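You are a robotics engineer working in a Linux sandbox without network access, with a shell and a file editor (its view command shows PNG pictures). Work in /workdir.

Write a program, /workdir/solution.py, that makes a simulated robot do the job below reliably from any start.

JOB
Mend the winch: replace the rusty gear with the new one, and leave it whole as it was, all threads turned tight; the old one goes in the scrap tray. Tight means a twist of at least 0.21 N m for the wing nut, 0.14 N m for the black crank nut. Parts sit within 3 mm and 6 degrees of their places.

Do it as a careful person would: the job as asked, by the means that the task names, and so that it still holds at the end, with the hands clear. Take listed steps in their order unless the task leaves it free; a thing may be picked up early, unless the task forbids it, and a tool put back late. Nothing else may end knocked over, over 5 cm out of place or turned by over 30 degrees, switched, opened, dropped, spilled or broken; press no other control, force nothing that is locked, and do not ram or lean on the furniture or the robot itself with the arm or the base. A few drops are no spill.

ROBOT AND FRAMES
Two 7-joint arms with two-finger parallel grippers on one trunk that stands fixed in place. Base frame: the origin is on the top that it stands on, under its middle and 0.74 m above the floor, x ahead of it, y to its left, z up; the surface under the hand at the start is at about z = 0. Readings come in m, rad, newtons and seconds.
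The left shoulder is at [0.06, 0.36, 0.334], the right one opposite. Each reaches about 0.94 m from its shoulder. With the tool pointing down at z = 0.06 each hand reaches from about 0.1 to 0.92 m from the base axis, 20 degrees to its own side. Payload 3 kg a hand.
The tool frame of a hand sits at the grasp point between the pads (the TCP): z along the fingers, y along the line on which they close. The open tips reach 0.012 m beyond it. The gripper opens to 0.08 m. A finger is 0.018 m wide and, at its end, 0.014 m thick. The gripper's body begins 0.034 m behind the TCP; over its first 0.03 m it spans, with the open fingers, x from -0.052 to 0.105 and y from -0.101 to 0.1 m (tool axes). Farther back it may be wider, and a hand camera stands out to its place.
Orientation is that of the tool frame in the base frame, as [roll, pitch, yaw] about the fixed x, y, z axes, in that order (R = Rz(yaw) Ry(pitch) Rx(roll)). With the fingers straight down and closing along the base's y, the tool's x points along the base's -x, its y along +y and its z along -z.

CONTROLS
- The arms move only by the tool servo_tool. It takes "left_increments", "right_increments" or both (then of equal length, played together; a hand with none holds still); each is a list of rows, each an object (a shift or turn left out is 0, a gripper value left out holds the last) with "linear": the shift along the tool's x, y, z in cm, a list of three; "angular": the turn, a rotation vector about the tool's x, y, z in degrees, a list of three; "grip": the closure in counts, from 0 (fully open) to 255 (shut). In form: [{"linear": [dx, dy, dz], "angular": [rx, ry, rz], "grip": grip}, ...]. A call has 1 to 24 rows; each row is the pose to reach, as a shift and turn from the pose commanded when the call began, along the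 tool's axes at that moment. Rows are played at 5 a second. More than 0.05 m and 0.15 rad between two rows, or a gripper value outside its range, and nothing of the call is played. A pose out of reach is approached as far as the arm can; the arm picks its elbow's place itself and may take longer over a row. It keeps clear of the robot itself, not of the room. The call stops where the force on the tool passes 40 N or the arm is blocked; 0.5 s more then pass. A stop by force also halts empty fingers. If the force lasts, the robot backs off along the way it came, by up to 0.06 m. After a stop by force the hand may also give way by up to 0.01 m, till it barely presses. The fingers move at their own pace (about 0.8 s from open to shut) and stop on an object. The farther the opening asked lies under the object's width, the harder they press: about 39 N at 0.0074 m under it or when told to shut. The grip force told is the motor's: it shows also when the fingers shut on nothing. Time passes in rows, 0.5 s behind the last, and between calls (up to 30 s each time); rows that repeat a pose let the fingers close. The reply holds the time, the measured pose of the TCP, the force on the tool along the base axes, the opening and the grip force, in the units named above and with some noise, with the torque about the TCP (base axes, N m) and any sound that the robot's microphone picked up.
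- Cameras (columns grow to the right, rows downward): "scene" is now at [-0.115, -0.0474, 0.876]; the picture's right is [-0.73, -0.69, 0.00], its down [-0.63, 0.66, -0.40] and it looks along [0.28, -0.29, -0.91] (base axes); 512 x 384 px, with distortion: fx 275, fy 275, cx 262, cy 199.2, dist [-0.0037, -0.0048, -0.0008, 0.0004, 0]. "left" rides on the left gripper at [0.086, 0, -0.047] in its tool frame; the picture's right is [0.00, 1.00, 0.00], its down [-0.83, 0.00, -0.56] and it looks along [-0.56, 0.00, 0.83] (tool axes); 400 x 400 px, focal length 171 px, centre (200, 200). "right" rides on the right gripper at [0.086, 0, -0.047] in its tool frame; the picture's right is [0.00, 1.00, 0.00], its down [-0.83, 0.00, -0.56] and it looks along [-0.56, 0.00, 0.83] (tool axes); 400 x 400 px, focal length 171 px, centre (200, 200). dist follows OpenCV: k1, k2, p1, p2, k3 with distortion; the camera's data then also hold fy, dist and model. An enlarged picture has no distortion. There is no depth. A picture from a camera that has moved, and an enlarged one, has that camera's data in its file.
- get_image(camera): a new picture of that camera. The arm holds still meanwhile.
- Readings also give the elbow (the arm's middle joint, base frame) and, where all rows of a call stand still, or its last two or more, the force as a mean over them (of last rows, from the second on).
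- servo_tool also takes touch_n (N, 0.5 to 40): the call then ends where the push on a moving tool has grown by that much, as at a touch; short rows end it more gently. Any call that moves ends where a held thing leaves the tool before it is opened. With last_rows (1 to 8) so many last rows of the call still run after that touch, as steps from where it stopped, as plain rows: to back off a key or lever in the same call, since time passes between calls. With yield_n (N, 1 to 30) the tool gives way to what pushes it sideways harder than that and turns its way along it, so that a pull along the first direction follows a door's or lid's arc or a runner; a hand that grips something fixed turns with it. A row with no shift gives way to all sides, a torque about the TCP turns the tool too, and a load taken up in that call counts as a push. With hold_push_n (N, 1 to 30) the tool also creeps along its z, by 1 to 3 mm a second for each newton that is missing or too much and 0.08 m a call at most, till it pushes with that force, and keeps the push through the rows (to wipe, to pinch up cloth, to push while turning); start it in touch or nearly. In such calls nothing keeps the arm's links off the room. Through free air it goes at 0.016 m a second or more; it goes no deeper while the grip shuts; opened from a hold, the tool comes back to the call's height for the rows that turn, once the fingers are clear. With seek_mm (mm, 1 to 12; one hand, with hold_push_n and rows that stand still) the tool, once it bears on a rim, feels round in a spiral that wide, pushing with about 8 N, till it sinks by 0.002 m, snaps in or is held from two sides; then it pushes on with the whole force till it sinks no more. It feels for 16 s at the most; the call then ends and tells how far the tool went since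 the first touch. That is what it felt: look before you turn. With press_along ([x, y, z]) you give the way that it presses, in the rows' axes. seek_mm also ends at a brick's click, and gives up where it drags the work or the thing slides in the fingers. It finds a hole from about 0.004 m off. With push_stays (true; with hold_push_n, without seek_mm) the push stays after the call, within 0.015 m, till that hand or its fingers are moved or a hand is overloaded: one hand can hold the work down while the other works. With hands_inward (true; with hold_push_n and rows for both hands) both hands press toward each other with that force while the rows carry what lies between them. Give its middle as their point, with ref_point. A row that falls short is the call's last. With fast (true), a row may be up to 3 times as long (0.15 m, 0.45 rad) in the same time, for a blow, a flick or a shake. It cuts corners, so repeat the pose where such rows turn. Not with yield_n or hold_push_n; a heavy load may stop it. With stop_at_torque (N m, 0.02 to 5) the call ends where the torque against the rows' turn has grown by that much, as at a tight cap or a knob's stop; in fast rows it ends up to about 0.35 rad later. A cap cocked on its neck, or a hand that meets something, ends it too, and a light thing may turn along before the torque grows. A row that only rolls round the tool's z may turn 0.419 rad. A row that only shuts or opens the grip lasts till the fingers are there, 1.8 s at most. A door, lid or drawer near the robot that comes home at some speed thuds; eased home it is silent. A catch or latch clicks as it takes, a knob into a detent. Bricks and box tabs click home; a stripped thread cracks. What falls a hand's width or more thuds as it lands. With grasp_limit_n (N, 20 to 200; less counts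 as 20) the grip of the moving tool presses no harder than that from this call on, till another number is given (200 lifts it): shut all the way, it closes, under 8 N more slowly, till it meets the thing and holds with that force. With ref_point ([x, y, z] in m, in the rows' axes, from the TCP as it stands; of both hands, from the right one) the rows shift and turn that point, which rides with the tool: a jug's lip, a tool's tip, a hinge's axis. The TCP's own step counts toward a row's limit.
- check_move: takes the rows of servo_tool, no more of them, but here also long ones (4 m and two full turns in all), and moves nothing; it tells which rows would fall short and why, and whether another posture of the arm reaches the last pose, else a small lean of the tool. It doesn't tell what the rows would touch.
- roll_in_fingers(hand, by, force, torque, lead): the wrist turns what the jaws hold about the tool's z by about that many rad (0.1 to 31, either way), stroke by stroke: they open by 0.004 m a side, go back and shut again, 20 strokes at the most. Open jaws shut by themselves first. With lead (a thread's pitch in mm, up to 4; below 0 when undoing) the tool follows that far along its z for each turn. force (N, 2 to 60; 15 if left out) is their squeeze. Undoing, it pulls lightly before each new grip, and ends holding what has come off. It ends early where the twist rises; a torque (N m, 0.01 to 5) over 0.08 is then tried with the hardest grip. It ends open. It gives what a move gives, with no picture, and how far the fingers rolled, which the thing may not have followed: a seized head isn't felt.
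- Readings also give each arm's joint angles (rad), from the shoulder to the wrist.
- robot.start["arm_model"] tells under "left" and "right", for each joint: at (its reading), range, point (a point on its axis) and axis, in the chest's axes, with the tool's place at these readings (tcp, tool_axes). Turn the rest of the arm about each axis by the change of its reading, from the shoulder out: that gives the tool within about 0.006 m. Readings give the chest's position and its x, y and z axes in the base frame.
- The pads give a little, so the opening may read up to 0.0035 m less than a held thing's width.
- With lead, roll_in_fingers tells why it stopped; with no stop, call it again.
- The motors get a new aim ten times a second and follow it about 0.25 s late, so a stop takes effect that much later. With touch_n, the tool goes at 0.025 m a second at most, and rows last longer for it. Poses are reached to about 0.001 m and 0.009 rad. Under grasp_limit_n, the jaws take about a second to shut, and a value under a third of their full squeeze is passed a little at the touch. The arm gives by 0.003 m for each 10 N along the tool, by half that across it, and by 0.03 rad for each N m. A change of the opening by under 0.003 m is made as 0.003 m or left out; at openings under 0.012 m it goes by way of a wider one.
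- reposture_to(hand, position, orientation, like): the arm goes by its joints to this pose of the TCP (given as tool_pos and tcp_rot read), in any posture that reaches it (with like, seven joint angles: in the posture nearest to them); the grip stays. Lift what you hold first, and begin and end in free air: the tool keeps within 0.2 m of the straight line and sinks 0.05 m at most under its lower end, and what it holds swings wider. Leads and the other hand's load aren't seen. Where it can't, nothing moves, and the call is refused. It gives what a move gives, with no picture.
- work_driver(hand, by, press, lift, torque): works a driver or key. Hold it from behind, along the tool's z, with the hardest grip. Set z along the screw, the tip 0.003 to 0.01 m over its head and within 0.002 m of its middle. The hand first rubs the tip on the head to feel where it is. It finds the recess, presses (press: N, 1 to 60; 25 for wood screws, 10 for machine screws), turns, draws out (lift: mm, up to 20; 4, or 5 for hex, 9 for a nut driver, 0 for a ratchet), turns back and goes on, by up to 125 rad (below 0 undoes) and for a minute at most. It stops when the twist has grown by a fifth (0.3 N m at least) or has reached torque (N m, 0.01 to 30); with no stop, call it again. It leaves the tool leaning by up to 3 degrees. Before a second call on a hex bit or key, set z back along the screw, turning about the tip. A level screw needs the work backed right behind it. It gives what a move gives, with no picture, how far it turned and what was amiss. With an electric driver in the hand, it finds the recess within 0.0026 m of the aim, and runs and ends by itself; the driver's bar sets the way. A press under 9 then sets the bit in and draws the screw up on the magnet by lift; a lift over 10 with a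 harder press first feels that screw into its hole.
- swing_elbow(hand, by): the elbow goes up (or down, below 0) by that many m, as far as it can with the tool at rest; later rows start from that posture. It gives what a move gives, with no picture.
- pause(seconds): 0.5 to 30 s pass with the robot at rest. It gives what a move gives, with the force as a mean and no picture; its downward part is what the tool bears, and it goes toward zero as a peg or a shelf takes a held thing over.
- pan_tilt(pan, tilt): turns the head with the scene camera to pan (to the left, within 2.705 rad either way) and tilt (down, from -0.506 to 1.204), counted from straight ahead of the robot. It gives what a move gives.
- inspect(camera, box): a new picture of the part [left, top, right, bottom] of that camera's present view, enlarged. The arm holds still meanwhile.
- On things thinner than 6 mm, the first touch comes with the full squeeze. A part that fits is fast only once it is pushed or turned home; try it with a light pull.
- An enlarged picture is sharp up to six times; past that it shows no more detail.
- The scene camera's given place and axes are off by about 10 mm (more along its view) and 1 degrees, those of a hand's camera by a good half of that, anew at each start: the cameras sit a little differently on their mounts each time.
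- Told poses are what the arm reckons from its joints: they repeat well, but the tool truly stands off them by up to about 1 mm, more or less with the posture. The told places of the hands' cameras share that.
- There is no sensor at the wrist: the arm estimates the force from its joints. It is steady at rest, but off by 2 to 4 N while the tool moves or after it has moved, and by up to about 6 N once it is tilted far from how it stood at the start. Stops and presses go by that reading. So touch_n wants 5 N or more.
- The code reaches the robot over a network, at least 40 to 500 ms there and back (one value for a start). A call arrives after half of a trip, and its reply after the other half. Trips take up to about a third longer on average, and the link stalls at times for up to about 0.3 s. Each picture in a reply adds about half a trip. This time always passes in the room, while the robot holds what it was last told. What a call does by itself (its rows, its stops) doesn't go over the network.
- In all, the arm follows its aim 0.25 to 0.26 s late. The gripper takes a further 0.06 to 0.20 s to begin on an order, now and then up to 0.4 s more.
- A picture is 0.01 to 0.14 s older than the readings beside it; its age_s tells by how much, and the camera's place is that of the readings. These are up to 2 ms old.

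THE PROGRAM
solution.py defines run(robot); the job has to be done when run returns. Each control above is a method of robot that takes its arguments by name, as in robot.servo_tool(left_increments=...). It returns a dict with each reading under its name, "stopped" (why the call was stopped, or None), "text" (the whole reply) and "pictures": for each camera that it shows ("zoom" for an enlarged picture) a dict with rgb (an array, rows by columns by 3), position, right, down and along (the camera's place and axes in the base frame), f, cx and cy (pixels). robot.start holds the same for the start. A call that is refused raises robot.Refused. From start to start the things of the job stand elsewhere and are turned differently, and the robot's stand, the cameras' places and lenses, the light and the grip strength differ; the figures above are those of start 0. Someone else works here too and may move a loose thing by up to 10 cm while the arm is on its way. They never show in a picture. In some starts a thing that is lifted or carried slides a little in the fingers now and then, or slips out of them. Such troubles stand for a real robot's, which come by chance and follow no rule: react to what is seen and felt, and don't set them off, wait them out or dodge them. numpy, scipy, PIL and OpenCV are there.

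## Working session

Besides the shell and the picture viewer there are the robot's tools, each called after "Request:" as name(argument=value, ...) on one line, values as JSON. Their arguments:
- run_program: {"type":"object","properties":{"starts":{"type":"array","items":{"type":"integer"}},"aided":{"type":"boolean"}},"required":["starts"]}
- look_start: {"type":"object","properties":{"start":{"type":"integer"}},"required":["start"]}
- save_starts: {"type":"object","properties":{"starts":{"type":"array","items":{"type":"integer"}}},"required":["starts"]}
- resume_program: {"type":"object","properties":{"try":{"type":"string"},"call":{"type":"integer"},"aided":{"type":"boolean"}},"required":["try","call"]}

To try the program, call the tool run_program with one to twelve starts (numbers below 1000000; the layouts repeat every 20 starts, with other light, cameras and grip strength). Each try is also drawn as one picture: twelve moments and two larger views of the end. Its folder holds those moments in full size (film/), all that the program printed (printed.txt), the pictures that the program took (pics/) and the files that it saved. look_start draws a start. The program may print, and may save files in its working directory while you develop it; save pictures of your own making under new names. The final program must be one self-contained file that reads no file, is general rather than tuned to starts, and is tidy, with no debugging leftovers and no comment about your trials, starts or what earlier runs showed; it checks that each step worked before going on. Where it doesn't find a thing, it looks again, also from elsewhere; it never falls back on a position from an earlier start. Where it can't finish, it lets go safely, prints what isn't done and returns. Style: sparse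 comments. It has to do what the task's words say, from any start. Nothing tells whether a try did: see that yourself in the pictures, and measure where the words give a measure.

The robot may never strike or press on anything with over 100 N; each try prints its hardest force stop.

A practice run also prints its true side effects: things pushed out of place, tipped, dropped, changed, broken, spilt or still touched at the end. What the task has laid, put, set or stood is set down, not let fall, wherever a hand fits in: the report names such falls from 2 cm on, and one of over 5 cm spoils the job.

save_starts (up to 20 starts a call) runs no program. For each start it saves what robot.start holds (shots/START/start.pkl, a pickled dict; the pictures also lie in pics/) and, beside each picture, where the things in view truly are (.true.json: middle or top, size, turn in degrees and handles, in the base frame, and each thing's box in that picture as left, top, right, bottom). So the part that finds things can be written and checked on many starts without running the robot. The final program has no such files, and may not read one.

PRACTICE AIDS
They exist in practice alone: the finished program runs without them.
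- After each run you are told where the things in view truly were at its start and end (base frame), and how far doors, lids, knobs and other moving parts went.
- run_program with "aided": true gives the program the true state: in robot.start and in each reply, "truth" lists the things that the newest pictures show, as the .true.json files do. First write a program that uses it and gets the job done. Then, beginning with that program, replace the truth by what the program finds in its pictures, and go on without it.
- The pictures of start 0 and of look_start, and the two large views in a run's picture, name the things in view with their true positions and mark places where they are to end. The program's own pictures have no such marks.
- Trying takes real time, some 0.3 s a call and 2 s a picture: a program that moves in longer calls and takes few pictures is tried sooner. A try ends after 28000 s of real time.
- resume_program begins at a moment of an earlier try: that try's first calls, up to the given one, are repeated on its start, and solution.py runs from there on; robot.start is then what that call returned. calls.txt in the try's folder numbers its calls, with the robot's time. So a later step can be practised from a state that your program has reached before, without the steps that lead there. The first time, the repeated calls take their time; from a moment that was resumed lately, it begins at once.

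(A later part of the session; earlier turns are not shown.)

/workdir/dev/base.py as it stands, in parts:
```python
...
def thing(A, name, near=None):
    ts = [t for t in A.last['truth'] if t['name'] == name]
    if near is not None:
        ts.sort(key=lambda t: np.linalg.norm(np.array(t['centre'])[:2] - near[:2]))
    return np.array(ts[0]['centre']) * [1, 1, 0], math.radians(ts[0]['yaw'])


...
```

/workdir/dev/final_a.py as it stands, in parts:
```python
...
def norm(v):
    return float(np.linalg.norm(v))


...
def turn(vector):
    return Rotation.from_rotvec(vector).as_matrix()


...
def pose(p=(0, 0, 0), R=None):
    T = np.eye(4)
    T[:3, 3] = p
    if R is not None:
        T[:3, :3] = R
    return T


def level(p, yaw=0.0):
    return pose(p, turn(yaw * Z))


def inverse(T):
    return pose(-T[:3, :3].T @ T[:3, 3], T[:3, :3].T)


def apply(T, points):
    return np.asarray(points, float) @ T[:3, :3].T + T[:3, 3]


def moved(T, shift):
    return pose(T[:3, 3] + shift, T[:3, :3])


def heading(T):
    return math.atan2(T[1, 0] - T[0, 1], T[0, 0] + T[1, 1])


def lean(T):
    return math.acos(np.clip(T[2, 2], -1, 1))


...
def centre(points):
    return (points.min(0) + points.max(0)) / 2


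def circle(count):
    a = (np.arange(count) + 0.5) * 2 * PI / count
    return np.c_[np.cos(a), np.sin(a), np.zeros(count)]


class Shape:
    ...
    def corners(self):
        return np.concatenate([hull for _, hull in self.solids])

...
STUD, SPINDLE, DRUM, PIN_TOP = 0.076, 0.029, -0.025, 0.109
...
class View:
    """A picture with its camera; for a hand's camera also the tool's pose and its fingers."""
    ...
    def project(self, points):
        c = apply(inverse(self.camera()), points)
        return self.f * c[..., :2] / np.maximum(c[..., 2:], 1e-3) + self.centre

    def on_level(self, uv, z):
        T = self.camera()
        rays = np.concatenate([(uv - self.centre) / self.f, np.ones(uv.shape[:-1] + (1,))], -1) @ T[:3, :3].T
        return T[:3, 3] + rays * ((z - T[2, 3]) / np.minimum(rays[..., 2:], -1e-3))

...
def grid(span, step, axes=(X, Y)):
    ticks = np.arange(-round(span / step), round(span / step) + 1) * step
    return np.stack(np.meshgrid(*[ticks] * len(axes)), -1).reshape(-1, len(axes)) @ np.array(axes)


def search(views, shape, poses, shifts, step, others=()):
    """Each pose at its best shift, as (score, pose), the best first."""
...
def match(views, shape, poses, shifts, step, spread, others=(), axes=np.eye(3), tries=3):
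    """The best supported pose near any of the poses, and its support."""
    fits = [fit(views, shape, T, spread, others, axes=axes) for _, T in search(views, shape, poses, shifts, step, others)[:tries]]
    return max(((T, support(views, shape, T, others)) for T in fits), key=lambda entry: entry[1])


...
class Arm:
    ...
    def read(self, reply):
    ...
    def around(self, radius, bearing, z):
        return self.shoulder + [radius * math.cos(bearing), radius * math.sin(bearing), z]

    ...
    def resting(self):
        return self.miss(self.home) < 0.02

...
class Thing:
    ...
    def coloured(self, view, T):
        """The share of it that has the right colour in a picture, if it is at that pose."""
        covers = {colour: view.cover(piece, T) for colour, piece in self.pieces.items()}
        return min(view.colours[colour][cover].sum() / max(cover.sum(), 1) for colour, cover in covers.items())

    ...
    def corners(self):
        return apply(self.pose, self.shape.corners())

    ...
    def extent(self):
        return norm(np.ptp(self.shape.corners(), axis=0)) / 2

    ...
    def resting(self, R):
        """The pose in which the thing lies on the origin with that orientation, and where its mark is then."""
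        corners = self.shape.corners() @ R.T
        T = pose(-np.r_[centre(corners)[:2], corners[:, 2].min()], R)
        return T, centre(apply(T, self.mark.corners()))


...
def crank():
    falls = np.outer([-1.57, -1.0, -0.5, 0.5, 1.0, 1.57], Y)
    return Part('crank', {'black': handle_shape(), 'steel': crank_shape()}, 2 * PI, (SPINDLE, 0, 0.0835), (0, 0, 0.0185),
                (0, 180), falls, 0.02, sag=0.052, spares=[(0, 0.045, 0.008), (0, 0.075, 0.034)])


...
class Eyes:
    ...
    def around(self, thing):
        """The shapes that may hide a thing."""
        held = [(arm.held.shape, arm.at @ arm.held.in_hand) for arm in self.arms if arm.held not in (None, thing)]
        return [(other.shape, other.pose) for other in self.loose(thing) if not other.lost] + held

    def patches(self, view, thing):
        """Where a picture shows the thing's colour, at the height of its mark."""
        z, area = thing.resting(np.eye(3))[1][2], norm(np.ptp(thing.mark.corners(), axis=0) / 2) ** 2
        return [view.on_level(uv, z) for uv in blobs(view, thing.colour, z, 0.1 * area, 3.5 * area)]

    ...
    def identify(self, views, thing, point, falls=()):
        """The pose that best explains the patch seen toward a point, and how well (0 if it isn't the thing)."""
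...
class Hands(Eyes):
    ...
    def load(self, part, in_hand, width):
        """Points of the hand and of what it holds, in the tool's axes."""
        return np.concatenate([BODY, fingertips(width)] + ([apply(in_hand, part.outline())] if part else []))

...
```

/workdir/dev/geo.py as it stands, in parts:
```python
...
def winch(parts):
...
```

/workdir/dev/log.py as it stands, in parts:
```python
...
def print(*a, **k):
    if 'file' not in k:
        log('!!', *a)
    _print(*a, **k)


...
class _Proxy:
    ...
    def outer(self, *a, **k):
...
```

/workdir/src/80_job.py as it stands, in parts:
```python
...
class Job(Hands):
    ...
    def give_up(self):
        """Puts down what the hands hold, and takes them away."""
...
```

View /workdir/runs/085_start338/pics/562_zoom.png

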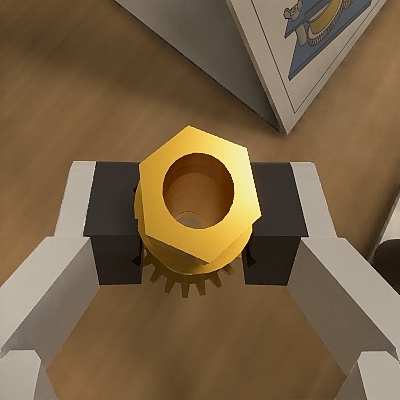

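```bash
cd /workdir && cat src/35_colour.py | sed -n '20,80p'; cat > /tmp/c.py <<'E'
import sys; sys.path.insert(0,'/workdir/dev')
exec(open('/workdir/dev/final_a.py').read())
np.set_printoptions(precision=3,suppress=True)
T=pose([0.3506,0.0431,0.0886],Rotation.from_euler('xyz',[3.108,-1.026,-0.946]).as_matrix())
W=level([0.24,0.105,0],math.radians(48))
print(T)
for n,p in dict(spindle=[SPINDLE,0,.109],stud1=[STUD,0,.066],stud2=[-STUD,0,.066],drum=[DRUM,0,.052]).items():
    print(n, apply(inverse(T)@W,p))
c=[DRUM,0,.052]+.034*circle(12)
print(apply(inverse(T)@W,c))
E
python3 /tmp/c.py
```

```text
        x, y = np.meshgrid(np.arange(-0.15, 0.8, self.CELL), np.arange(-1.0, 1.0, self.CELL), indexing='ij')
        self.cells = np.stack([x, y, 0 * x], -1)
        self.bare = np.zeros(x.shape, bool)

    def learn(self, *views):
        for view in views:
            uv = view.project(self.cells)
            wood = sample(view.colours['wood'].astype(np.float32), uv.clip(-10, 2000)) > 0.5
            near = self.distance(view.camera()[:3, 3]) < 0.55
            seen = (wood & near & view.inside(uv)).astype(np.uint8)
            self.bare |= cv2.morphologyEx(seen, cv2.MORPH_OPEN, np.ones((3, 3), np.uint8)) > 0

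    def is_bare(self, point):
        return self.bare[self.distance(point) < 0.05].mean() > 0.8

    def distance(self, point):
        return np.linalg.norm(self.cells[..., :2] - point[:2], axis=2)

    def index(self, points):
        cells = np.round((points[..., :2] - self.ORIGIN) / self.CELL).astype(np.int32)
        return cells.clip(0, np.array(self.bare.shape, np.int32) - 1)

    def footprint(self, points, margin=0.0):
        mask = cv2.fillConvexPoly(np.zeros(self.bare.shape, np.uint8), cv2.convexHull(self.index(points)[:, ::-1].copy()), 1)
        return self.widened(mask, margin) > 0

    def widened(self, field, margin):
        return cv2.dilate(field, cv2.getStructuringElement(cv2.MORPH_ELLIPSE, (2 * round(margin / self.CELL) + 1,) * 2))

    def strange(self):
        return cv2.morphologyEx((~self.bare).astype(np.uint8), cv2.MORPH_OPEN, np.ones((4, 4), np.uint8))

    def back(self):
        return np.flatnonzero(self.bare.sum(1) > 60).max(initial=0)

    def elbow_room(self):
        """How far each place is from the unknown things before the robot, and from what may lie along the back edge."""
        clutter = self.strange() * (self.cells[..., 0] > 0.2)
        clutter[max(self.back() - 20, 0):] = 1
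        return cv2.distanceTransform(1 - clutter, cv2.DIST_L2, 5) * self.CELL

    def heights(self, things, margin):
        strange = self.strange()
        depth = cv2.dilate(cv2.distanceTransform(strange, cv2.DIST_L2, 5).clip(0, 100), np.ones((1, 25), np.uint8))
        behind = np.cumsum(strange * (self.cells[..., 0] > 0.2), 0)  # a thing may lean back over bare wood
        field = (self.CELL * np.maximum(2 * depth * strange, 2.8 * behind) - 0.0005).clip(None, 0.27).astype(np.float32)
        rear = np.maximum.accumulate(strange * (self.cells[..., 0] > self.cells[self.back(), 0, 0] - 0.15))
        overhung = cv2.dilate(rear, np.ones((1, 41), np.uint8))  # a thin spout may reach out sideways
        field = np.maximum(field, np.where(overhung, 0.2, -1), dtype=np.float32)
        field[self.back() + 1:] = 0.27  # a wall may rise behind the bench
        for shape, T in things:
            for _, hull in shape.solids:
                points = apply(T, hull)
                field[self.footprint(points) & (field < points[:, 2].max())] = points[:, 2].max()
        return self.widened(field, margin)

    def overlap(self, field, poses, points):
        """How deep the points reach into the field at each of the poses."""
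        world = points @ poses[:, :3, :3].transpose(0, 2, 1) + poses[:, None, :3, 3]
        cells = self.index(world)
        return (field[cells[..., 0], cells[..., 1]] - world[..., 2]).max(1)
[[ 0.303 -0.827  0.473  0.351]
 [-0.42  -0.561 -0.713  0.043]
 [ 0.855  0.017 -0.518  0.089]
 [ 0.     0.     0.     1.   ]]
spindle [-0.045  0.029 -0.113]
stud1 [-0.087 -0.017 -0.101]
stud2 [-0.071  0.13  -0.068]
drum [-0.088  0.08  -0.072]
[[-0.096  0.051 -0.086]
 [-0.103  0.063 -0.097]
 [-0.106  0.08  -0.101]
 [-0.104  0.097 -0.097]
 [-0.098  0.109 -0.087]
 [-0.089  0.114 -0.072]
 [-0.08   0.11  -0.058]
 [-0.073  0.098 -0.047]
 [-0.071  0.081 -0.043]
 [-0.072  0.064 -0.047]
 [-0.079  0.051 -0.057]
 [-0.087  0.046 -0.072]]
```

```bash
cd /workdir && cat dev/mont.py; cat runs/085_start337/printed.txt | cut -c1-200; python3 - <<'E'
import json,glob,os
for f in sorted(glob.glob('/workdir/runs/085_start337/pics/*_zoom.json'), key=lambda f:int(os.path.basename(f).split('_')[0])):
    d=json.load(open(f))
    print(os.path.basename(f)[:-10], [round(x,3) for x in d['position']], round(d['f']), end=' | ')
E
```

```text
import sys
from PIL import Image, ImageDraw
# mont.py out cols scale files...
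out, cols, sc = sys.argv[1], int(sys.argv[2]), float(sys.argv[3])
ims=[Image.open(f).convert('RGB') for f in sys.argv[4:]]
w=int(max(i.width for i in ims)*sc); h=int(max(i.height for i in ims)*sc)
rows=(len(ims)+cols-1)//cols
M=Image.new('RGB',(w*cols,h*rows))
for k,i in enumerate(ims):
    i=i.resize((int(i.width*sc),int(i.height*sc)),Image.LANCZOS)
    ImageDraw.Draw(i).text((2,2),'/'.join(sys.argv[4+k].split('/')[-3:]),fill=(255,255,0))
    M.paste(i,((k%cols)*w,(k//cols)*h))
M.save(out)
Trying again: the crank slipped out of the fingers
Stopped: the crank is lost. Not done: take the crank off, take the wing nut off, take the wing nut off, take the cover plate off, scrap the rusty gear, fit the new gear, fit the cover plate, fit the w
052 [0.309, 0.141, 0.222] 253 | 057 [0.309, 0.141, 0.172] 206 | 068 [0.322, 0.103, 0.176] 213 | 082 [0.226, 0.13, 0.197] 235 | 086 [0.338, 0.066, 0.198] 204 | 091 [0.387, 0.185, 0.197] 222 | 096 [0.238, 0.092, 0.193] 262 | 140 [0.373, 0.246, 0.091] 546 | 146 [0.373, 0.246, 0.093] 610 | 151 [0.344, 0.037, 0.183] 258 | 163 [0.352, -0.039, 0.247] 281 | 165 [0.352, -0.039, 0.247] 455 | 167 [0.352, -0.039, 0.247] 438 | 170 [0.352, -0.039, 0.247] 461 | 172 [0.352, -0.039, 0.247] 464 | 174 [0.352, -0.039, 0.247] 416 | 177 [0.352, -0.039, 0.247] 502 | 179 [0.352, -0.039, 0.247] 510 | 183 [0.417, 0.072, 0.247] 280 | 185 [0.417, 0.072, 0.247] 455 | 187 [0.417, 0.072, 0.247] 432 | 189 [0.417, 0.072, 0.247] 399 | 192 [0.417, 0.072, 0.247] 419 | 194 [0.417, 0.072, 0.247] 379 | 199 [0.25, 0.04, 0.247] 632 | 201 [0.25, 0.04, 0.247] 579 | 203 [0.25, 0.04, 0.247] 235 | 205 [0.25, 0.04, 0.247] 458 | 207 [0.25, 0.04, 0.247] 416 | 210 [0.25, 0.04, 0.247] 498 | 212 [0.25, 0.04, 0.247] 371 | 215 [0.407, -0.002, 0.347] 813 | 218 [0.407, -0.002, 0.347] 171 | 220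 [0.407, -0.002, 0.347] 599 | 222 [0.407, -0.002, 0.347] 397 | 224 [0.407, -0.002, 0.347] 478 | 226 [0.407, -0.002, 0.347] 697 | 229 [0.407, -0.002, 0.347] 564 | 231 [0.407, -0.002, 0.347] 484 | 233 [0.407, -0.002, 0.347] 478 | 236 [0.286, -0.026, 0.347] 171 | 238 [0.286, -0.026, 0.347] 604 | 240 [0.286, -0.026, 0.347] 604 | 243 [0.286, -0.026, 0.347] 767 | 245 [0.286, -0.026, 0.347] 776 | 247 [0.286, -0.026, 0.347] 569 | 249 [0.286, -0.026, 0.347] 589 | 252 [0.286, -0.026, 0.347] 813 | 254 [0.286, -0.026, 0.347] 875 | 257 [0.417, 0.072, 0.247] 1034 | 259 [0.417, 0.072, 0.247] 180 | 261 [0.417, 0.072, 0.247] 171 | 263 [0.417, 0.072, 0.247] 455 | 266 [0.417, 0.072, 0.247] 429 | 268 [0.417, 0.072, 0.247] 440 | 270 [0.417, 0.072, 0.247] 419 | 272 [0.417, 0.072, 0.247] 484 | 274 [0.417, 0.072, 0.247] 676 | 
```

```bash
cd /workdir && cat src/30_vision.py; sed -n 1,19p src/35_colour.py
```

```text
def sample(image, uv):
    """Bilinear values of image at an (n, k, 2) array of pixel places."""
    uv = (uv - 0.5).astype(np.float32)
    return cv2.remap(image, uv[..., 0], uv[..., 1], cv2.INTER_LINEAR, borderMode=cv2.BORDER_REPLICATE)


def colours(image):
    """Masks of the colours that matter, judged against the bench's wood."""
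    logs = np.log(image + 8)
    red, blue, light = logs[..., 0] - logs[..., 1], logs[..., 2] - logs[..., 1], logs.mean(2)
    woody = (abs(red - 0.2) < 0.12) & (abs(blue + 0.37) < 0.16)
    usual = [np.median(c[woody]) for c in (red, blue, light)] if woody.mean() > 0.03 else (0.2, -0.37, 4.6)
    red, blue, light = red - usual[0], blue - usual[1], light - usual[2]
    pale = (abs(red + 0.17) < 0.12) & (blue > 0.17) & (blue < 0.56)
    return {'wood': (abs(red) < 0.08) & (abs(blue - 0.01) < 0.15),
            'blue': (red < -0.26) & (blue > 0.56),
            'gold': blue < -0.33,
            'red': (red > 0.38) & (blue > -0.15),
            'rust': (red > 0.12) & (blue > -0.05) & (light < -0.2),
            'black': (red < 0.05) & (blue > 0.1) & (blue < 0.6) & (light < -0.45),
            'steel': pale & (light > -0.45)}


class Mount:
    """Where a hand's camera sits on its tool: as told, and the measured correction."""

    def __init__(self, told):
        self.told, self.error = told, np.zeros(6)

    def true(self):
        return self.told @ pose(self.error[:3], turn(self.error[3:]))


def camera_pose(picture):
    axes = np.c_[picture['right'], picture['down'], picture['along']]
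    return pose(picture['position'], Rotation.from_matrix(axes).as_matrix())


class View:
    """A picture with its camera; for a hand's camera also the tool's pose and its fingers."""

    def __init__(self, picture, mount=None, width=None, place=None):
        self.rgb = np.ascontiguousarray(picture['rgb'][:, :, :3])
        self.image = cv2.GaussianBlur(self.rgb.astype(np.float32), (0, 0), 0.8)
        self.size, self.colours = np.array(self.rgb.shape[1::-1]), colours(self.image)
        self.f, self.centre = picture['f'], np.array([picture['cx'], picture['cy']])
        self.mount, self.told, self.fingers, self.maps = mount, camera_pose(picture), None, {}
        if mount:
            self.tool = self.told @ inverse(mount.told)
            if place is not None:
                self.tool[:3, 3] = place
            if width is not None:
                self.fingers = finger_shape(width)

    def camera(self):
        return self.tool @ self.mount.true() if self.mount else self.told

    def project(self, points):
        c = apply(inverse(self.camera()), points)
        return self.f * c[..., :2] / np.maximum(c[..., 2:], 1e-3) + self.centre

    def on_level(self, uv, z):
        T = self.camera()
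        rays = np.concatenate([(uv - self.centre) / self.f, np.ones(uv.shape[:-1] + (1,))], -1) @ T[:3, :3].T
        return T[:3, 3] + rays * ((z - T[2, 3]) / np.minimum(rays[..., 2:], -1e-3))

    def inside(self, uv, margin=3):
        return ((uv > margin) & (uv < self.size - margin)).all(-1)

    def visible(self, shape, T, others=()):
        """Visible edge points of a shape (its own axes), with their pixels and normals."""
        eye = self.camera()[:3, 3]
        points, tangents = shape.seen_from(apply(inverse(T), eye))
        world = apply(T, points)
        uv = self.project(world)
        along = self.project(apply(T, points + 1e-4 * tangents)) - uv
        keep = self.inside(uv)
        if self.fingers and shape is not self.fingers:
            others = list(others) + [(self.fingers, self.tool)]
        for other, at in others:
            keep &= ~other.hides(apply(inverse(at), world), apply(inverse(at), eye))
        return points[keep], uv[keep], unit(along[keep])[:, ::-1] * [1, -1]

    def edges(self, uv, normals, reach):
        """The clearest edge near each pixel along its normal: offset and contrast."""
        steps = np.arange(-math.ceil(reach) - 1.5, math.ceil(reach) + 1.6, 0.5)
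        line = uv[:, None] + steps[:, None] * normals[:, None]
        along = (normals[:, ::-1] * [1, -1])[:, None]
        values = sum(sample(self.image, line + k * along) for k in (-1.5, 0, 1.5)) / 3
        slope = np.linalg.norm(values[:, 4:] - values[:, :-4], axis=2)
        steps, rows = steps[2:-2], np.arange(len(uv))
        contrast = slope / (values[:, 2:-2].mean(2) + 30)
        peak = (slope[:, 1:-1] >= slope[:, :-2]) & (slope[:, 1:-1] > slope[:, 2:])
        merit = peak * np.sqrt(contrast[:, 1:-1].clip(0, 0.5)) * np.exp(-0.7 * (steps[1:-1] / reach) ** 2)
        best = merit.argmax(1) + 1
        a, b, c = (slope[rows, best + k] for k in (-1, 0, 1))
        offset = steps[best] + (0.25 * (a - c) / np.minimum(a - 2 * b + c, -1e-6)).clip(-0.5, 0.5)
        return offset, contrast[rows, best] * peak[rows, best - 1]

    def ridges(self, radius):
        """Edge strength for eight directions of the normal, spread by radius pixels."""
        radius = max(1, round(radius))
        if radius not in self.maps:
            gx, gy = (cv2.Sobel(self.image, cv2.CV_32F, k, 1 - k) / 4 for k in (1, 0))
            light = self.image.mean(2) + 30
            slopes = [np.linalg.norm(math.cos(k * PI / 8) * gx + math.sin(k * PI / 8) * gy, axis=2) / light for k in range(8)]
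            disc = cv2.getStructuringElement(cv2.MORPH_ELLIPSE, (2 * radius - 1,) * 2)
            strengths = [np.sqrt(((slopes[k] - 1.5 * slopes[k - 4] - 0.03) / 0.2).clip(0, 1)) for k in range(8)]
            maps = np.stack([cv2.GaussianBlur(cv2.dilate(s, disc), (0, 0), 0.3 + radius / 2) for s in strengths])
            maps[:, [0, -1]] = maps[:, :, [0, -1]] = 0
            self.maps[radius] = maps
        return self.maps[radius]

    def scale(self, point):
        """Pixels a metre at that point."""
        return self.f / max(0.03, apply(inverse(self.camera()), point)[2])

    def cover(self, shape, T):
        """Mask of the pixels that the shape fills."""
        mask = np.zeros(self.rgb.shape[:2], np.uint8)
        for _, hull in shape.solids:
            corners = self.project(apply(T, hull)).clip(-5000, 5000)
            cv2.fillConvexPoly(mask, cv2.convexHull(corners.astype(np.int32)), 1)
        return mask > 0


def grid(span, step, axes=(X, Y)):
    ticks = np.arange(-round(span / step), round(span / step) + 1) * step
    return np.stack(np.meshgrid(*[ticks] * len(axes)), -1).reshape(-1, len(axes)) @ np.array(axes)


def search(views, shape, poses, shifts, step, others=()):
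    """Each pose at its best shift, as (score, pose), the best first."""
    ranked = []
    for T in poses:
        total, count = np.zeros(len(shifts)), 1e-9
        for view in views:
            points, _, normals = view.visible(shape, T, others)
            if len(points) < 10:
                continue
            few = np.linspace(0, len(points) - 1, min(len(points), 200)).astype(int)
            bins = np.round(np.arctan2(normals[few, 1], normals[few, 0]) * 8 / PI).astype(int) % 8
            back = inverse(view.camera())
            c = (apply(back @ T, points[few]) + (shifts @ back[:3, :3].T)[:, None]).astype(np.float32)
            u, v = ((view.f * c[..., k] / c[..., 2] + view.centre[k]).clip(0, view.size[k] - 1).astype(int) for k in (0, 1))
            total += view.ridges(0.7 * step * view.scale(T[:3, 3]))[bins, v, u].sum(1)
            count += len(few)
        best = total.argmax()
        ranked.append((total[best] / count, moved(T, shifts[best])))
    return sorted(ranked, key=lambda entry: -entry[0])


def edge_rows(view, shape, T, reach, others):
    """Pixel misfits of the edges, their weights, and their slopes by the pose and by the mount."""
    points, uv, normals = view.visible(shape, T, others)
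    if not len(points):
        return np.zeros(0), np.zeros(0), np.zeros((0, 6)), np.zeros((0, 6))
    slack = max(1.0, view.scale(T[:3, 3]) * shape.roughness)
    offset, contrast = view.edges(uv, normals, reach * slack)
    camera, arms = view.camera(), points @ T[:3, :3].T
    c = apply(inverse(camera), arms + T[:3, 3])
    pull = view.f / c[:, 2:] * np.c_[normals, -(normals * c[:, :2]).sum(1) / c[:, 2]] / slack
    outer = pull @ camera[:3, :3].T
    trust = ((contrast - 0.03) / 0.1).clip(0, 1)
    return offset / slack, trust, np.c_[outer, np.cross(arms, outer)], -np.c_[pull, np.cross(c, pull)]


def support(views, shape, T, others=()):
    """The share of the shape's edges that the pictures show in place, each direction counting alike."""
    rows = [edge_rows(view, shape, T, 1.5, others) for view in views]
    miss, trust, slopes, _ = (np.concatenate(column) for column in zip(*rows))
    ways = unit(slopes[:, :2])
    weights = 1 / (((ways @ ways.T) ** 8).sum(1) + 10)
    return weights @ (trust * np.exp(-(miss / 1.2) ** 2)) / max(weights.sum(), 1.5)


def fit(views, shape, T, spread, others=(), prior=None, axes=np.eye(3), mount=None, reaches=(5, 3, 2, 1.5, 1.5)):
    """Refines a pose on the edges; spread is its play about prior (shifts and turns along axes).
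    With mount, that is corrected too, with the fingers as a second witness."""
    prior = T if prior is None else prior
    frame = np.kron(np.eye(2), axes)
    stiffness = np.zeros((12, 12))
    stiffness[:6, :6] = frame @ np.diag(np.array(spread, float) ** -2) @ frame.T
    stiffness[6:, 6:] = np.diag(np.repeat([0.01, 0.015], 3) ** -2 if mount else np.full(6, 1e18))
    for reach in reaches:
        rows = [edge_rows(view, shape, T, reach, others) for view in views] if shape else []
        for view in views if mount else ():
            miss, trust, by_pose, by_mount = edge_rows(view, view.fingers, view.tool, reach, ())
            rows.append((miss, trust, 0 * by_pose, by_mount))
        miss, trust, by_pose, by_mount = (np.concatenate(column) for column in zip(*rows))
        slopes = np.c_[by_pose, by_mount]
        if not mount:
            trust = trust / math.sqrt(1 + trust.sum() / 4)  # neighbouring edges err alike
        off = np.r_[T[:3, 3] - prior[:3, 3], turn_vector(T[:3, :3] @ prior[:3, :3].T), mount.error if mount else np.zeros(6)]
        step = np.zeros(12)
        for _ in range(6):
            weighted = slopes.T * (trust / (1 + ((miss - slopes @ step) / (0.35 * reach)) ** 2) ** 2 / 2)
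            step = np.linalg.solve(weighted @ slopes + stiffness, weighted @ miss - stiffness @ off)
        T = pose(T[:3, 3] + step[:3], turn(step[3:6]) @ T[:3, :3])
        if mount:
            mount.error = mount.error + step[6:]
    return T


def turned(T, angles, axis=Z):
    return [pose(T[:3, 3], turn(a * axis) @ T[:3, :3]) for a in angles]


def match(views, shape, poses, shifts, step, spread, others=(), axes=np.eye(3), tries=3):
    """The best supported pose near any of the poses, and its support."""
    fits = [fit(views, shape, T, spread, others, axes=axes) for _, T in search(views, shape, poses, shifts, step, others)[:tries]]
    return max(((T, support(views, shape, T, others)) for T in fits), key=lambda entry: entry[1])


def sight_fingers(views):
    """Corrects a mount by the fingers alone, starting from the picture that shows them best."""
    mount, found = views[0].mount, []
    for view in views:
        mount.error = np.zeros(6)
        axes = view.camera()[:3, :3]
        for span, step in ((0.009, 0.0015), (0.002, 0.0005)):
            shifts = grid(span, step, axes.T * [[1.5], [1.5], [3]])
            T = search([view], view.fingers, [view.tool], shifts, 1.5 * step)[0][1]
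            mount.error[:3] -= axes.T @ (T[:3, 3] - view.tool[:3, 3])
        fit([view], None, np.eye(4), np.ones(6), mount=mount)
        found.append((sum(support([each], each.fingers, each.tool) for each in views), mount.error))
    mount.error = max(found, key=lambda entry: entry[0])[1]
    fit(views, None, np.eye(4), np.ones(6), mount=mount, reaches=(2, 1.5))


def reconcile(views, shape, poses):
    """Corrects a mount until its pictures agree on one pose, given the pose that each shows."""
    mount, corners, T = views[0].mount, shape.corners()[::12], poses[0]
    tips = [apply(view.tool, fingertips(0.04)) for view in views]

    def pixels(poses):
        return np.concatenate([np.r_[view.project(apply(T, corners)), view.project(p) / 2]
                               for view, T, p in zip(views, poses, tips)])

    def misfit(x):
        mount.error = x[:6]
        return (pixels([T @ pose(x[6:9], turn(x[9:]))] * len(views)) - seen).ravel()

    seen = pixels(poses)
    x = least_squares(misfit, np.r_[mount.error, np.zeros(6)], x_scale=1e-3).x
    mount.error = x[:6]
    return fit(views, shape, T @ pose(x[6:9], turn(x[9:])), np.full(6, 0.01), mount=mount, reaches=(3, 2, 1.5, 1.5))


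def blobs(view, colour, z, least, most):
    """The pixels in the middle of the patches of a colour, largest first, whose area (m2) at height z is in that range."""
    mask = cv2.morphologyEx(view.colours[colour].astype(np.uint8), cv2.MORPH_CLOSE, np.ones((5, 5), np.uint8))
    _, _, stats, middles = cv2.connectedComponentsWithStats(mask)
    found = []
    for pixels, uv in sorted(zip(stats[1:, cv2.CC_STAT_AREA], middles[1:] + 0.5), key=lambda patch: -patch[0]):
        point = view.on_level(uv, z)
        if pixels > 5 and least < pixels / view.scale(point) ** 2 < most and -0.05 < point[0] < 0.7 and abs(point[1]) < 0.8:
            found.append(uv)
    return found


class Bench:
    """A map of the bench from above. What isn't seen as bare wood is taken to rise steeply."""
    CELL, ORIGIN = 0.005, np.array([-0.15, -1.0])

    def __init__(self):
```

```bash
cd /workdir && P=runs/085_start337/pics; python3 dev/mont.py /tmp/m.png 4 0.8 $P/163_zoom.png $P/165_zoom.png $P/183_zoom.png $P/185_zoom.png $P/203_zoom.png $P/205_zoom.png $P/220_zoom.png $P/263_zoom.png
```

```text
(no output)
```

View /tmp/m.png

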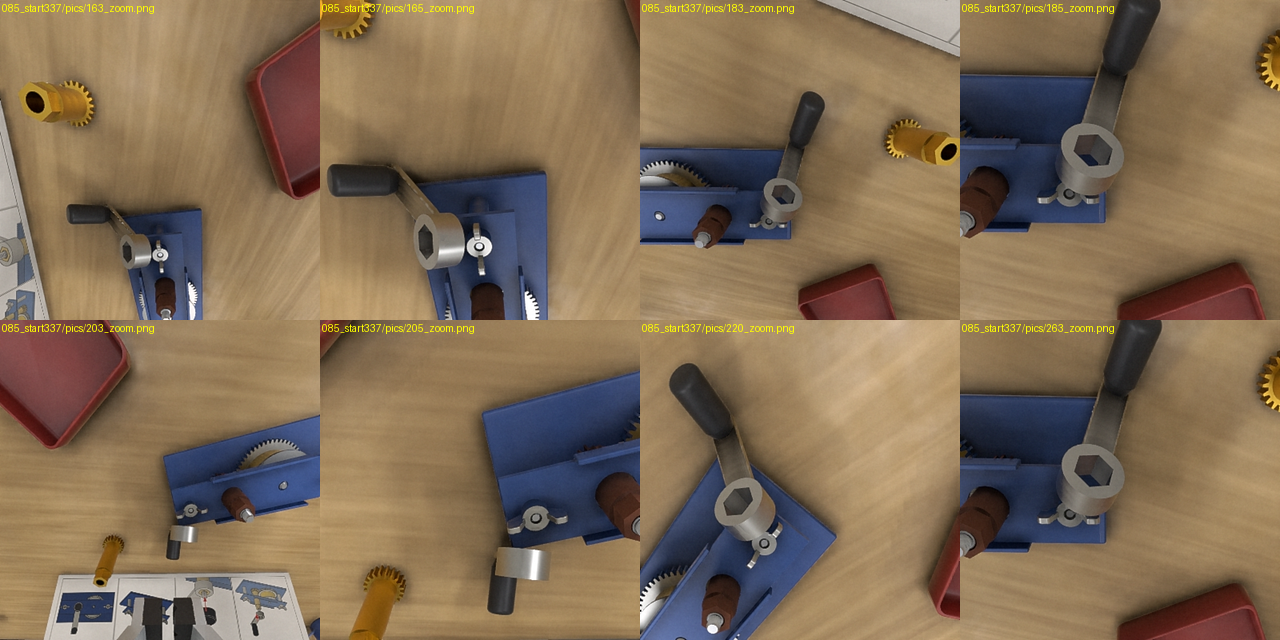

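```bash
cd /workdir && cat > dev/off.py <<'E'
"""Offline helpers: the sources without a robot."""
import glob, json, time, pickle
from PIL import Image
for _f in sorted(glob.glob('/workdir/src/*.py')):
    exec(compile(open(_f).read(), _f, 'exec'))
np.set_printoptions(precision=3, suppress=True, linewidth=200)
def load(p):
    d = json.load(open(p + '.json')); d['rgb'] = np.array(Image.open(p + '.png').convert('RGB'))
    return View(d)
class Fake:
    start = pickle.load(open(sorted(glob.glob('/workdir/shots/*/start.pkl'))[0], 'rb'))
    Refused = ValueError
def pp(T):
    return '[%.1f %.1f %.1f] yaw %.1f lean %.1f' % (*(T[:3, 3] * 1000), math.degrees(heading(T)), math.degrees(lean(T)))
E
cat > /tmp/t1.py <<'E'
exec(open('/workdir/dev/off.py').read())
job=Job(Fake); job.winch.pose=level([.310,.146,0],math.radians(-73))
job.winch.give_up(job.knob); job.knob.pose=level([.40,.33,0]); job.winch.give_up(job.crank); job.crank.lost=True
c=job.crank
def anyway(n):
    k=np.arange(n)+.5; a=np.arccos(1-2*k/n)
    return a[:,None]*np.c_[np.cos(2.4*k),np.sin(2.4*k),0*k]
for name in (165,185,205,220):
    v=load('/workdir/runs/085_start337/pics/%d_zoom'%name)
    pts=job.patches(v,c); p=min(pts,key=lambda p:norm(p-[.41,.07,.03]))
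    for label,falls in (('own',c.falls),('pitch',np.outer([-1.3,-1,-.7,-.4,.4,.7],X)),('any60',anyway(60))):
        t=time.time(); q,T=job.identify([v],c,p,falls)
        print(name,label,p,'%.2f'%q,q and pp(T),q and centre(apply(T,c.shape.corners())),'%.1fs'%(time.time()-t),flush=True)
E
python3 /tmp/t1.py
```

```text
165 own [0.411 0.064 0.028] 0.00 0 0 2.7s
165 pitch [0.411 0.064 0.028] 0.61 [350.4 69.8 71.3] yaw -93.6 lean 58.0 [0.388 0.069 0.046] 2.7s
165 any60 [0.411 0.064 0.028] 0.44 [333.7 98.6 24.0] yaw -115.8 lean 24.2 [0.366 0.077 0.029] 23.0s
185 own [0.395 0.071 0.028] 0.00 0 0 2.6s
185 pitch [0.395 0.071 0.028] 0.00 0 0 2.6s
185 any60 [0.395 0.071 0.028] 0.41 [373.8 60.0 15.4] yaw -140.6 lean 89.7 [0.398 0.081 0.042] 20.8s
205 own [0.415 0.063 0.028] 0.00 0 0 2.6s
205 pitch [0.415 0.063 0.028] 0.47 [349.7 64.5 71.3] yaw -92.0 lean 57.6 [0.388 0.064 0.046] 2.3s
205 any60 [0.415 0.063 0.028] 0.48 [359.5 54.6 57.2] yaw -56.3 lean 88.0 [0.389 0.077 0.037] 22.2s
220 own [0.396 0.078 0.028] 0.00 0 0 2.5s
220 pitch [0.396 0.078 0.028] 0.79 [350.3 71.1 71.3] yaw -93.5 lean 58.9 [0.388 0.071 0.046] 2.5s
220 any60 [0.396 0.078 0.028] 0.00 0 0 21.7s
```

```bash
cd /workdir && cat > /tmp/t2.py <<'E'
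exec(open('/workdir/dev/off.py').read())
job=Job(Fake); job.winch.pose=level([.310,.146,0],math.radians(-73))
job.winch.give_up(job.knob); job.knob.pose=level([.40,.33,0]); job.winch.give_up(job.crank); job.crank.lost=True
c=job.crank
def tumble(self, view, thing, point, seed=0, N=3000):
    chance, others, uv = np.random.default_rng(seed), self.around(thing), view.project(point)
    poses=[]
    for R in Rotation.random(N, random_state=chance).as_matrix():
        T, mark = thing.resting(R)
        poses.append(moved(T, view.on_level(uv, mark[2]) - mark))
    for spread, fineness in ((0.12, 12), (0.07, 18), (0.04, 25)):
        step = thing.extent() / fineness
        ranked = search([view], thing.shape, poses, grid(5 * step, step), step, others)[:60]
        best = sorted(ranked, key=lambda entry: -entry[0] * (0.3 + thing.coloured(view, entry[1])))[:12]
        print('   ', ['%.2f/%.2f l%.0f y%.0f' % (s, thing.coloured(view, T), math.degrees(lean(T)), math.degrees(heading(T))) for s, T in best[:5]])
        poses = []
        for _, T in best:
            middle = centre(apply(T, thing.shape.corners()))
            poses += [pose(middle, turn(v)) @ moved(T, -middle) for v in spread * chance.normal(size=(25, 3))]
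    return match([view], thing.shape, poses, grid(2 * step, step), step, PROPPED, others)
import sys
for name in map(int, sys.argv[1:]):
    v=load('/workdir/runs/085_start337/pics/%d_zoom'%name)
    pts=job.patches(v,c); p=min(pts,key=lambda p:norm(p-[.41,.07,.03]))
    for seed in (0,1):
        t=time.time(); T,q=tumble(job,v,c,p,seed)
        print(name,'%.2f'%q,'%.2f'%c.coloured(v,T),pp(T),centre(apply(T,c.shape.corners())),'%.1fs'%(time.time()-t),flush=True)
E
(python3 /tmp/t2.py 165 185 163 > /tmp/o1.txt & python3 /tmp/t2.py 205 220 183 > /tmp/o2.txt; wait; cat /tmp/o1.txt /tmp/o2.txt)
```

```text
    ['0.94/0.39 l61 y-90', '0.86/0.39 l59 y-96', '0.81/0.39 l63 y-93', '0.85/0.32 l57 y-77', '0.96/0.01 l68 y94']
    ['0.92/0.40 l58 y-93', '0.93/0.00 l131 y-38', '0.91/0.01 l65 y79', '0.91/0.01 l64 y75', '0.91/0.01 l67 y75']
    ['0.88/0.40 l58 y-92', '0.83/0.40 l58 y-94', '0.87/0.00 l127 y-36', '0.86/0.01 l76 y80', '0.85/0.00 l62 y79']
165 0.59 0.40 [350.6 68.3 70.9] yaw -92.4 lean 57.0 [0.389 0.068 0.046] 14.6s
    ['0.91/0.42 l60 y-88', '0.83/0.44 l65 y-82', '0.82/0.42 l65 y-79', '0.85/0.39 l62 y-96', '0.85/0.39 l61 y-97']
    ['0.86/0.39 l56 y-91', '0.85/0.38 l59 y-91', '0.84/0.39 l57 y-92', '0.85/0.38 l59 y-96', '0.85/0.38 l55 y-92']
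    ['0.86/0.41 l59 y-91', '0.84/0.42 l60 y-89', '0.84/0.42 l60 y-91', '0.86/0.40 l59 y-94', '0.85/0.40 l58 y-93']
165 0.54 0.39 [350.5 67.2 72.5] yaw -92.0 lean 57.0 [0.389 0.067 0.048] 13.9s
    ['0.86/0.48 l61 y-90', '0.88/0.41 l114 y109', '0.83/0.40 l113 y88', '0.88/0.34 l5 y-96', '0.94/0.19 l164 y-21']
    ['0.82/0.56 l72 y-88', '0.90/0.48 l58 y-93', '0.84/0.51 l66 y-96', '0.83/0.48 l60 y-86', '0.78/0.50 l69 y-93']
    ['0.83/0.52 l67 y-95', '0.82/0.53 l67 y-95', '0.85/0.49 l61 y-94', '0.82/0.50 l63 y-95', '0.78/0.54 l70 y-95']
185 0.67 0.50 [349.6 68.2 72.5] yaw -93.6 lean 61.4 [0.386 0.068 0.046] 15.1s
    ['0.91/0.41 l26 y-91', '0.90/0.38 l27 y-98', '0.83/0.41 l116 y112', '0.88/0.34 l9 y-92', '0.83/0.32 l172 y171']
    ['0.86/0.38 l26 y-96', '0.82/0.39 l26 y-94', '0.82/0.37 l21 y-94', '0.82/0.36 l23 y-94', '0.80/0.37 l26 y-98']
    ['0.79/0.41 l39 y-95', '0.69/0.45 l109 y94', '0.74/0.40 l36 y-97', '0.74/0.39 l34 y-94', '0.68/0.43 l31 y-93']
185 0.58 0.48 [344.1 68.5 46.8] yaw -94.1 lean 49.1 [0.384 0.068 0.026] 14.5s
    ['0.90/0.35 l61 y-90', '0.83/0.36 l59 y-96', '0.75/0.42 l68 y-106', '0.78/0.37 l63 y-93', '0.82/0.33 l57 y-77']
    ['0.82/0.36 l58 y-93', '0.76/0.38 l60 y-86', '0.77/0.37 l63 y-95', '0.74/0.39 l64 y-89', '0.76/0.37 l60 y-91']
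    ['0.71/0.37 l61 y-92', '0.71/0.37 l60 y-91', '0.71/0.36 l58 y-91', '0.72/0.35 l56 y-92', '0.71/0.36 l58 y-92']
163 0.69 0.35 [350.4 69.4 72.1] yaw -93.4 lean 58.3 [0.388 0.069 0.047] 15.3s
    ['0.87/0.37 l60 y-88', '0.81/0.42 l65 y-82', '0.84/0.35 l62 y-96', '0.83/0.35 l61 y-97', '0.78/0.35 l67 y-103']
    ['0.80/0.35 l55 y-91', '0.74/0.39 l65 y-90', '0.75/0.38 l63 y-88', '0.79/0.34 l54 y-93', '0.70/0.41 l66 y-84']
    ['0.72/0.36 l58 y-91', '0.70/0.36 l61 y-93', '0.69/0.36 l61 y-93', '0.66/0.39 l62 y-87', '0.69/0.35 l56 y-92']
163 0.67 0.36 [350.3 69.0 72.9] yaw -93.4 lean 58.4 [0.388 0.068 0.047] 15.5s
    ['0.81/0.62 l59 y-96', '0.82/0.57 l61 y-90', '0.77/0.60 l59 y-97', '0.81/0.49 l63 y-93', '0.81/0.34 l90 y-64']
    ['0.79/0.61 l60 y-95', '0.73/0.64 l57 y-92', '0.74/0.63 l54 y-94', '0.76/0.59 l62 y-97', '0.72/0.62 l56 y-96']
    ['0.78/0.63 l57 y-93', '0.75/0.65 l57 y-93', '0.74/0.65 l56 y-95', '0.74/0.64 l54 y-92', '0.74/0.64 l55 y-93']
205 0.55 0.60 [348.9 67.0 71.8] yaw -93.4 lean 60.4 [0.386 0.067 0.045] 14.6s
    ['0.86/0.58 l62 y-96', '0.78/0.58 l61 y-97', '0.82/0.48 l60 y-88', '0.80/0.30 l74 y96', '0.82/0.28 l27 y-99']
    ['0.77/0.61 l58 y-90', '0.74/0.60 l54 y-90', '0.70/0.62 l55 y-93', '0.74/0.56 l62 y-89', '0.74/0.51 l63 y-91']
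    ['0.77/0.62 l59 y-93', '0.76/0.64 l56 y-94', '0.75/0.64 l57 y-95', '0.73/0.65 l58 y-94', '0.73/0.65 l55 y-94']
205 0.54 0.63 [347.2 66.2 74.7] yaw -92.9 lean 58.9 [0.385 0.066 0.049] 13.5s
    ['0.93/0.39 l61 y-90', '0.81/0.39 l68 y-106', '0.86/0.34 l59 y-96', '0.80/0.37 l150 y125', '0.82/0.34 l24 y-108']
    ['0.89/0.44 l69 y-93', '0.92/0.38 l58 y-93', '0.85/0.41 l64 y-97', '0.85/0.41 l66 y-96', '0.86/0.40 l62 y-93']
    ['0.88/0.41 l62 y-91', '0.81/0.46 l72 y-95', '0.83/0.44 l69 y-94', '0.87/0.41 l64 y-96', '0.88/0.40 l61 y-92']
220 0.73 0.39 [350.5 70.7 73.5] yaw -93.4 lean 59.5 [0.388 0.07  0.047] 15.1s
    ['0.84/0.36 l62 y-96', '0.82/0.36 l66 y-74', '0.87/0.32 l60 y-88', '0.83/0.35 l61 y-97', '0.86/0.30 l27 y-99']
    ['0.88/0.39 l63 y-91', '0.91/0.37 l55 y-91', '0.83/0.43 l68 y-94', '0.83/0.42 l68 y-96', '0.90/0.37 l54 y-93']
    ['0.89/0.42 l65 y-94', '0.85/0.43 l68 y-94', '0.89/0.39 l60 y-91', '0.87/0.41 l66 y-92', '0.86/0.41 l65 y-95']
220 0.74 0.39 [350.5 70.7 73.0] yaw -93.4 lean 59.4 [0.388 0.07  0.047] 14.3s
    ['0.79/0.43 l97 y97', '0.81/0.40 l104 y-176', '0.82/0.36 l97 y165', '0.79/0.39 l112 y-164', '0.80/0.37 l118 y-86']
    ['0.76/0.44 l98 y88', '0.72/0.46 l94 y88', '0.77/0.40 l102 y98', '0.72/0.44 l97 y78', '0.75/0.39 l106 y101']
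    ['0.70/0.45 l99 y81', '0.72/0.43 l100 y91', '0.68/0.45 l97 y86', '0.68/0.44 l98 y83', '0.70/0.42 l100 y87']
183 0.47 0.35 [367.6 66.7 91.5] yaw 91.1 lean 115.4 [0.375 0.067 0.05 ] 14.4s
    ['0.84/0.47 l94 y96', '0.80/0.41 l102 y85', '0.79/0.35 l120 y-165', '0.81/0.33 l51 y-131', '0.77/0.35 l86 y42']
    ['0.81/0.41 l105 y94', '0.78/0.43 l102 y76', '0.73/0.47 l94 y95', '0.72/0.46 l97 y94', '0.78/0.40 l104 y74']
    ['0.72/0.42 l102 y84', '0.72/0.42 l100 y84', '0.72/0.41 l104 y97', '0.73/0.40 l104 y96', '0.72/0.42 l103 y79']
183 0.42 0.39 [368.2 66.6 89.7] yaw 91.0 lean 106.2 [0.367 0.066 0.05 ] 15.3s
```

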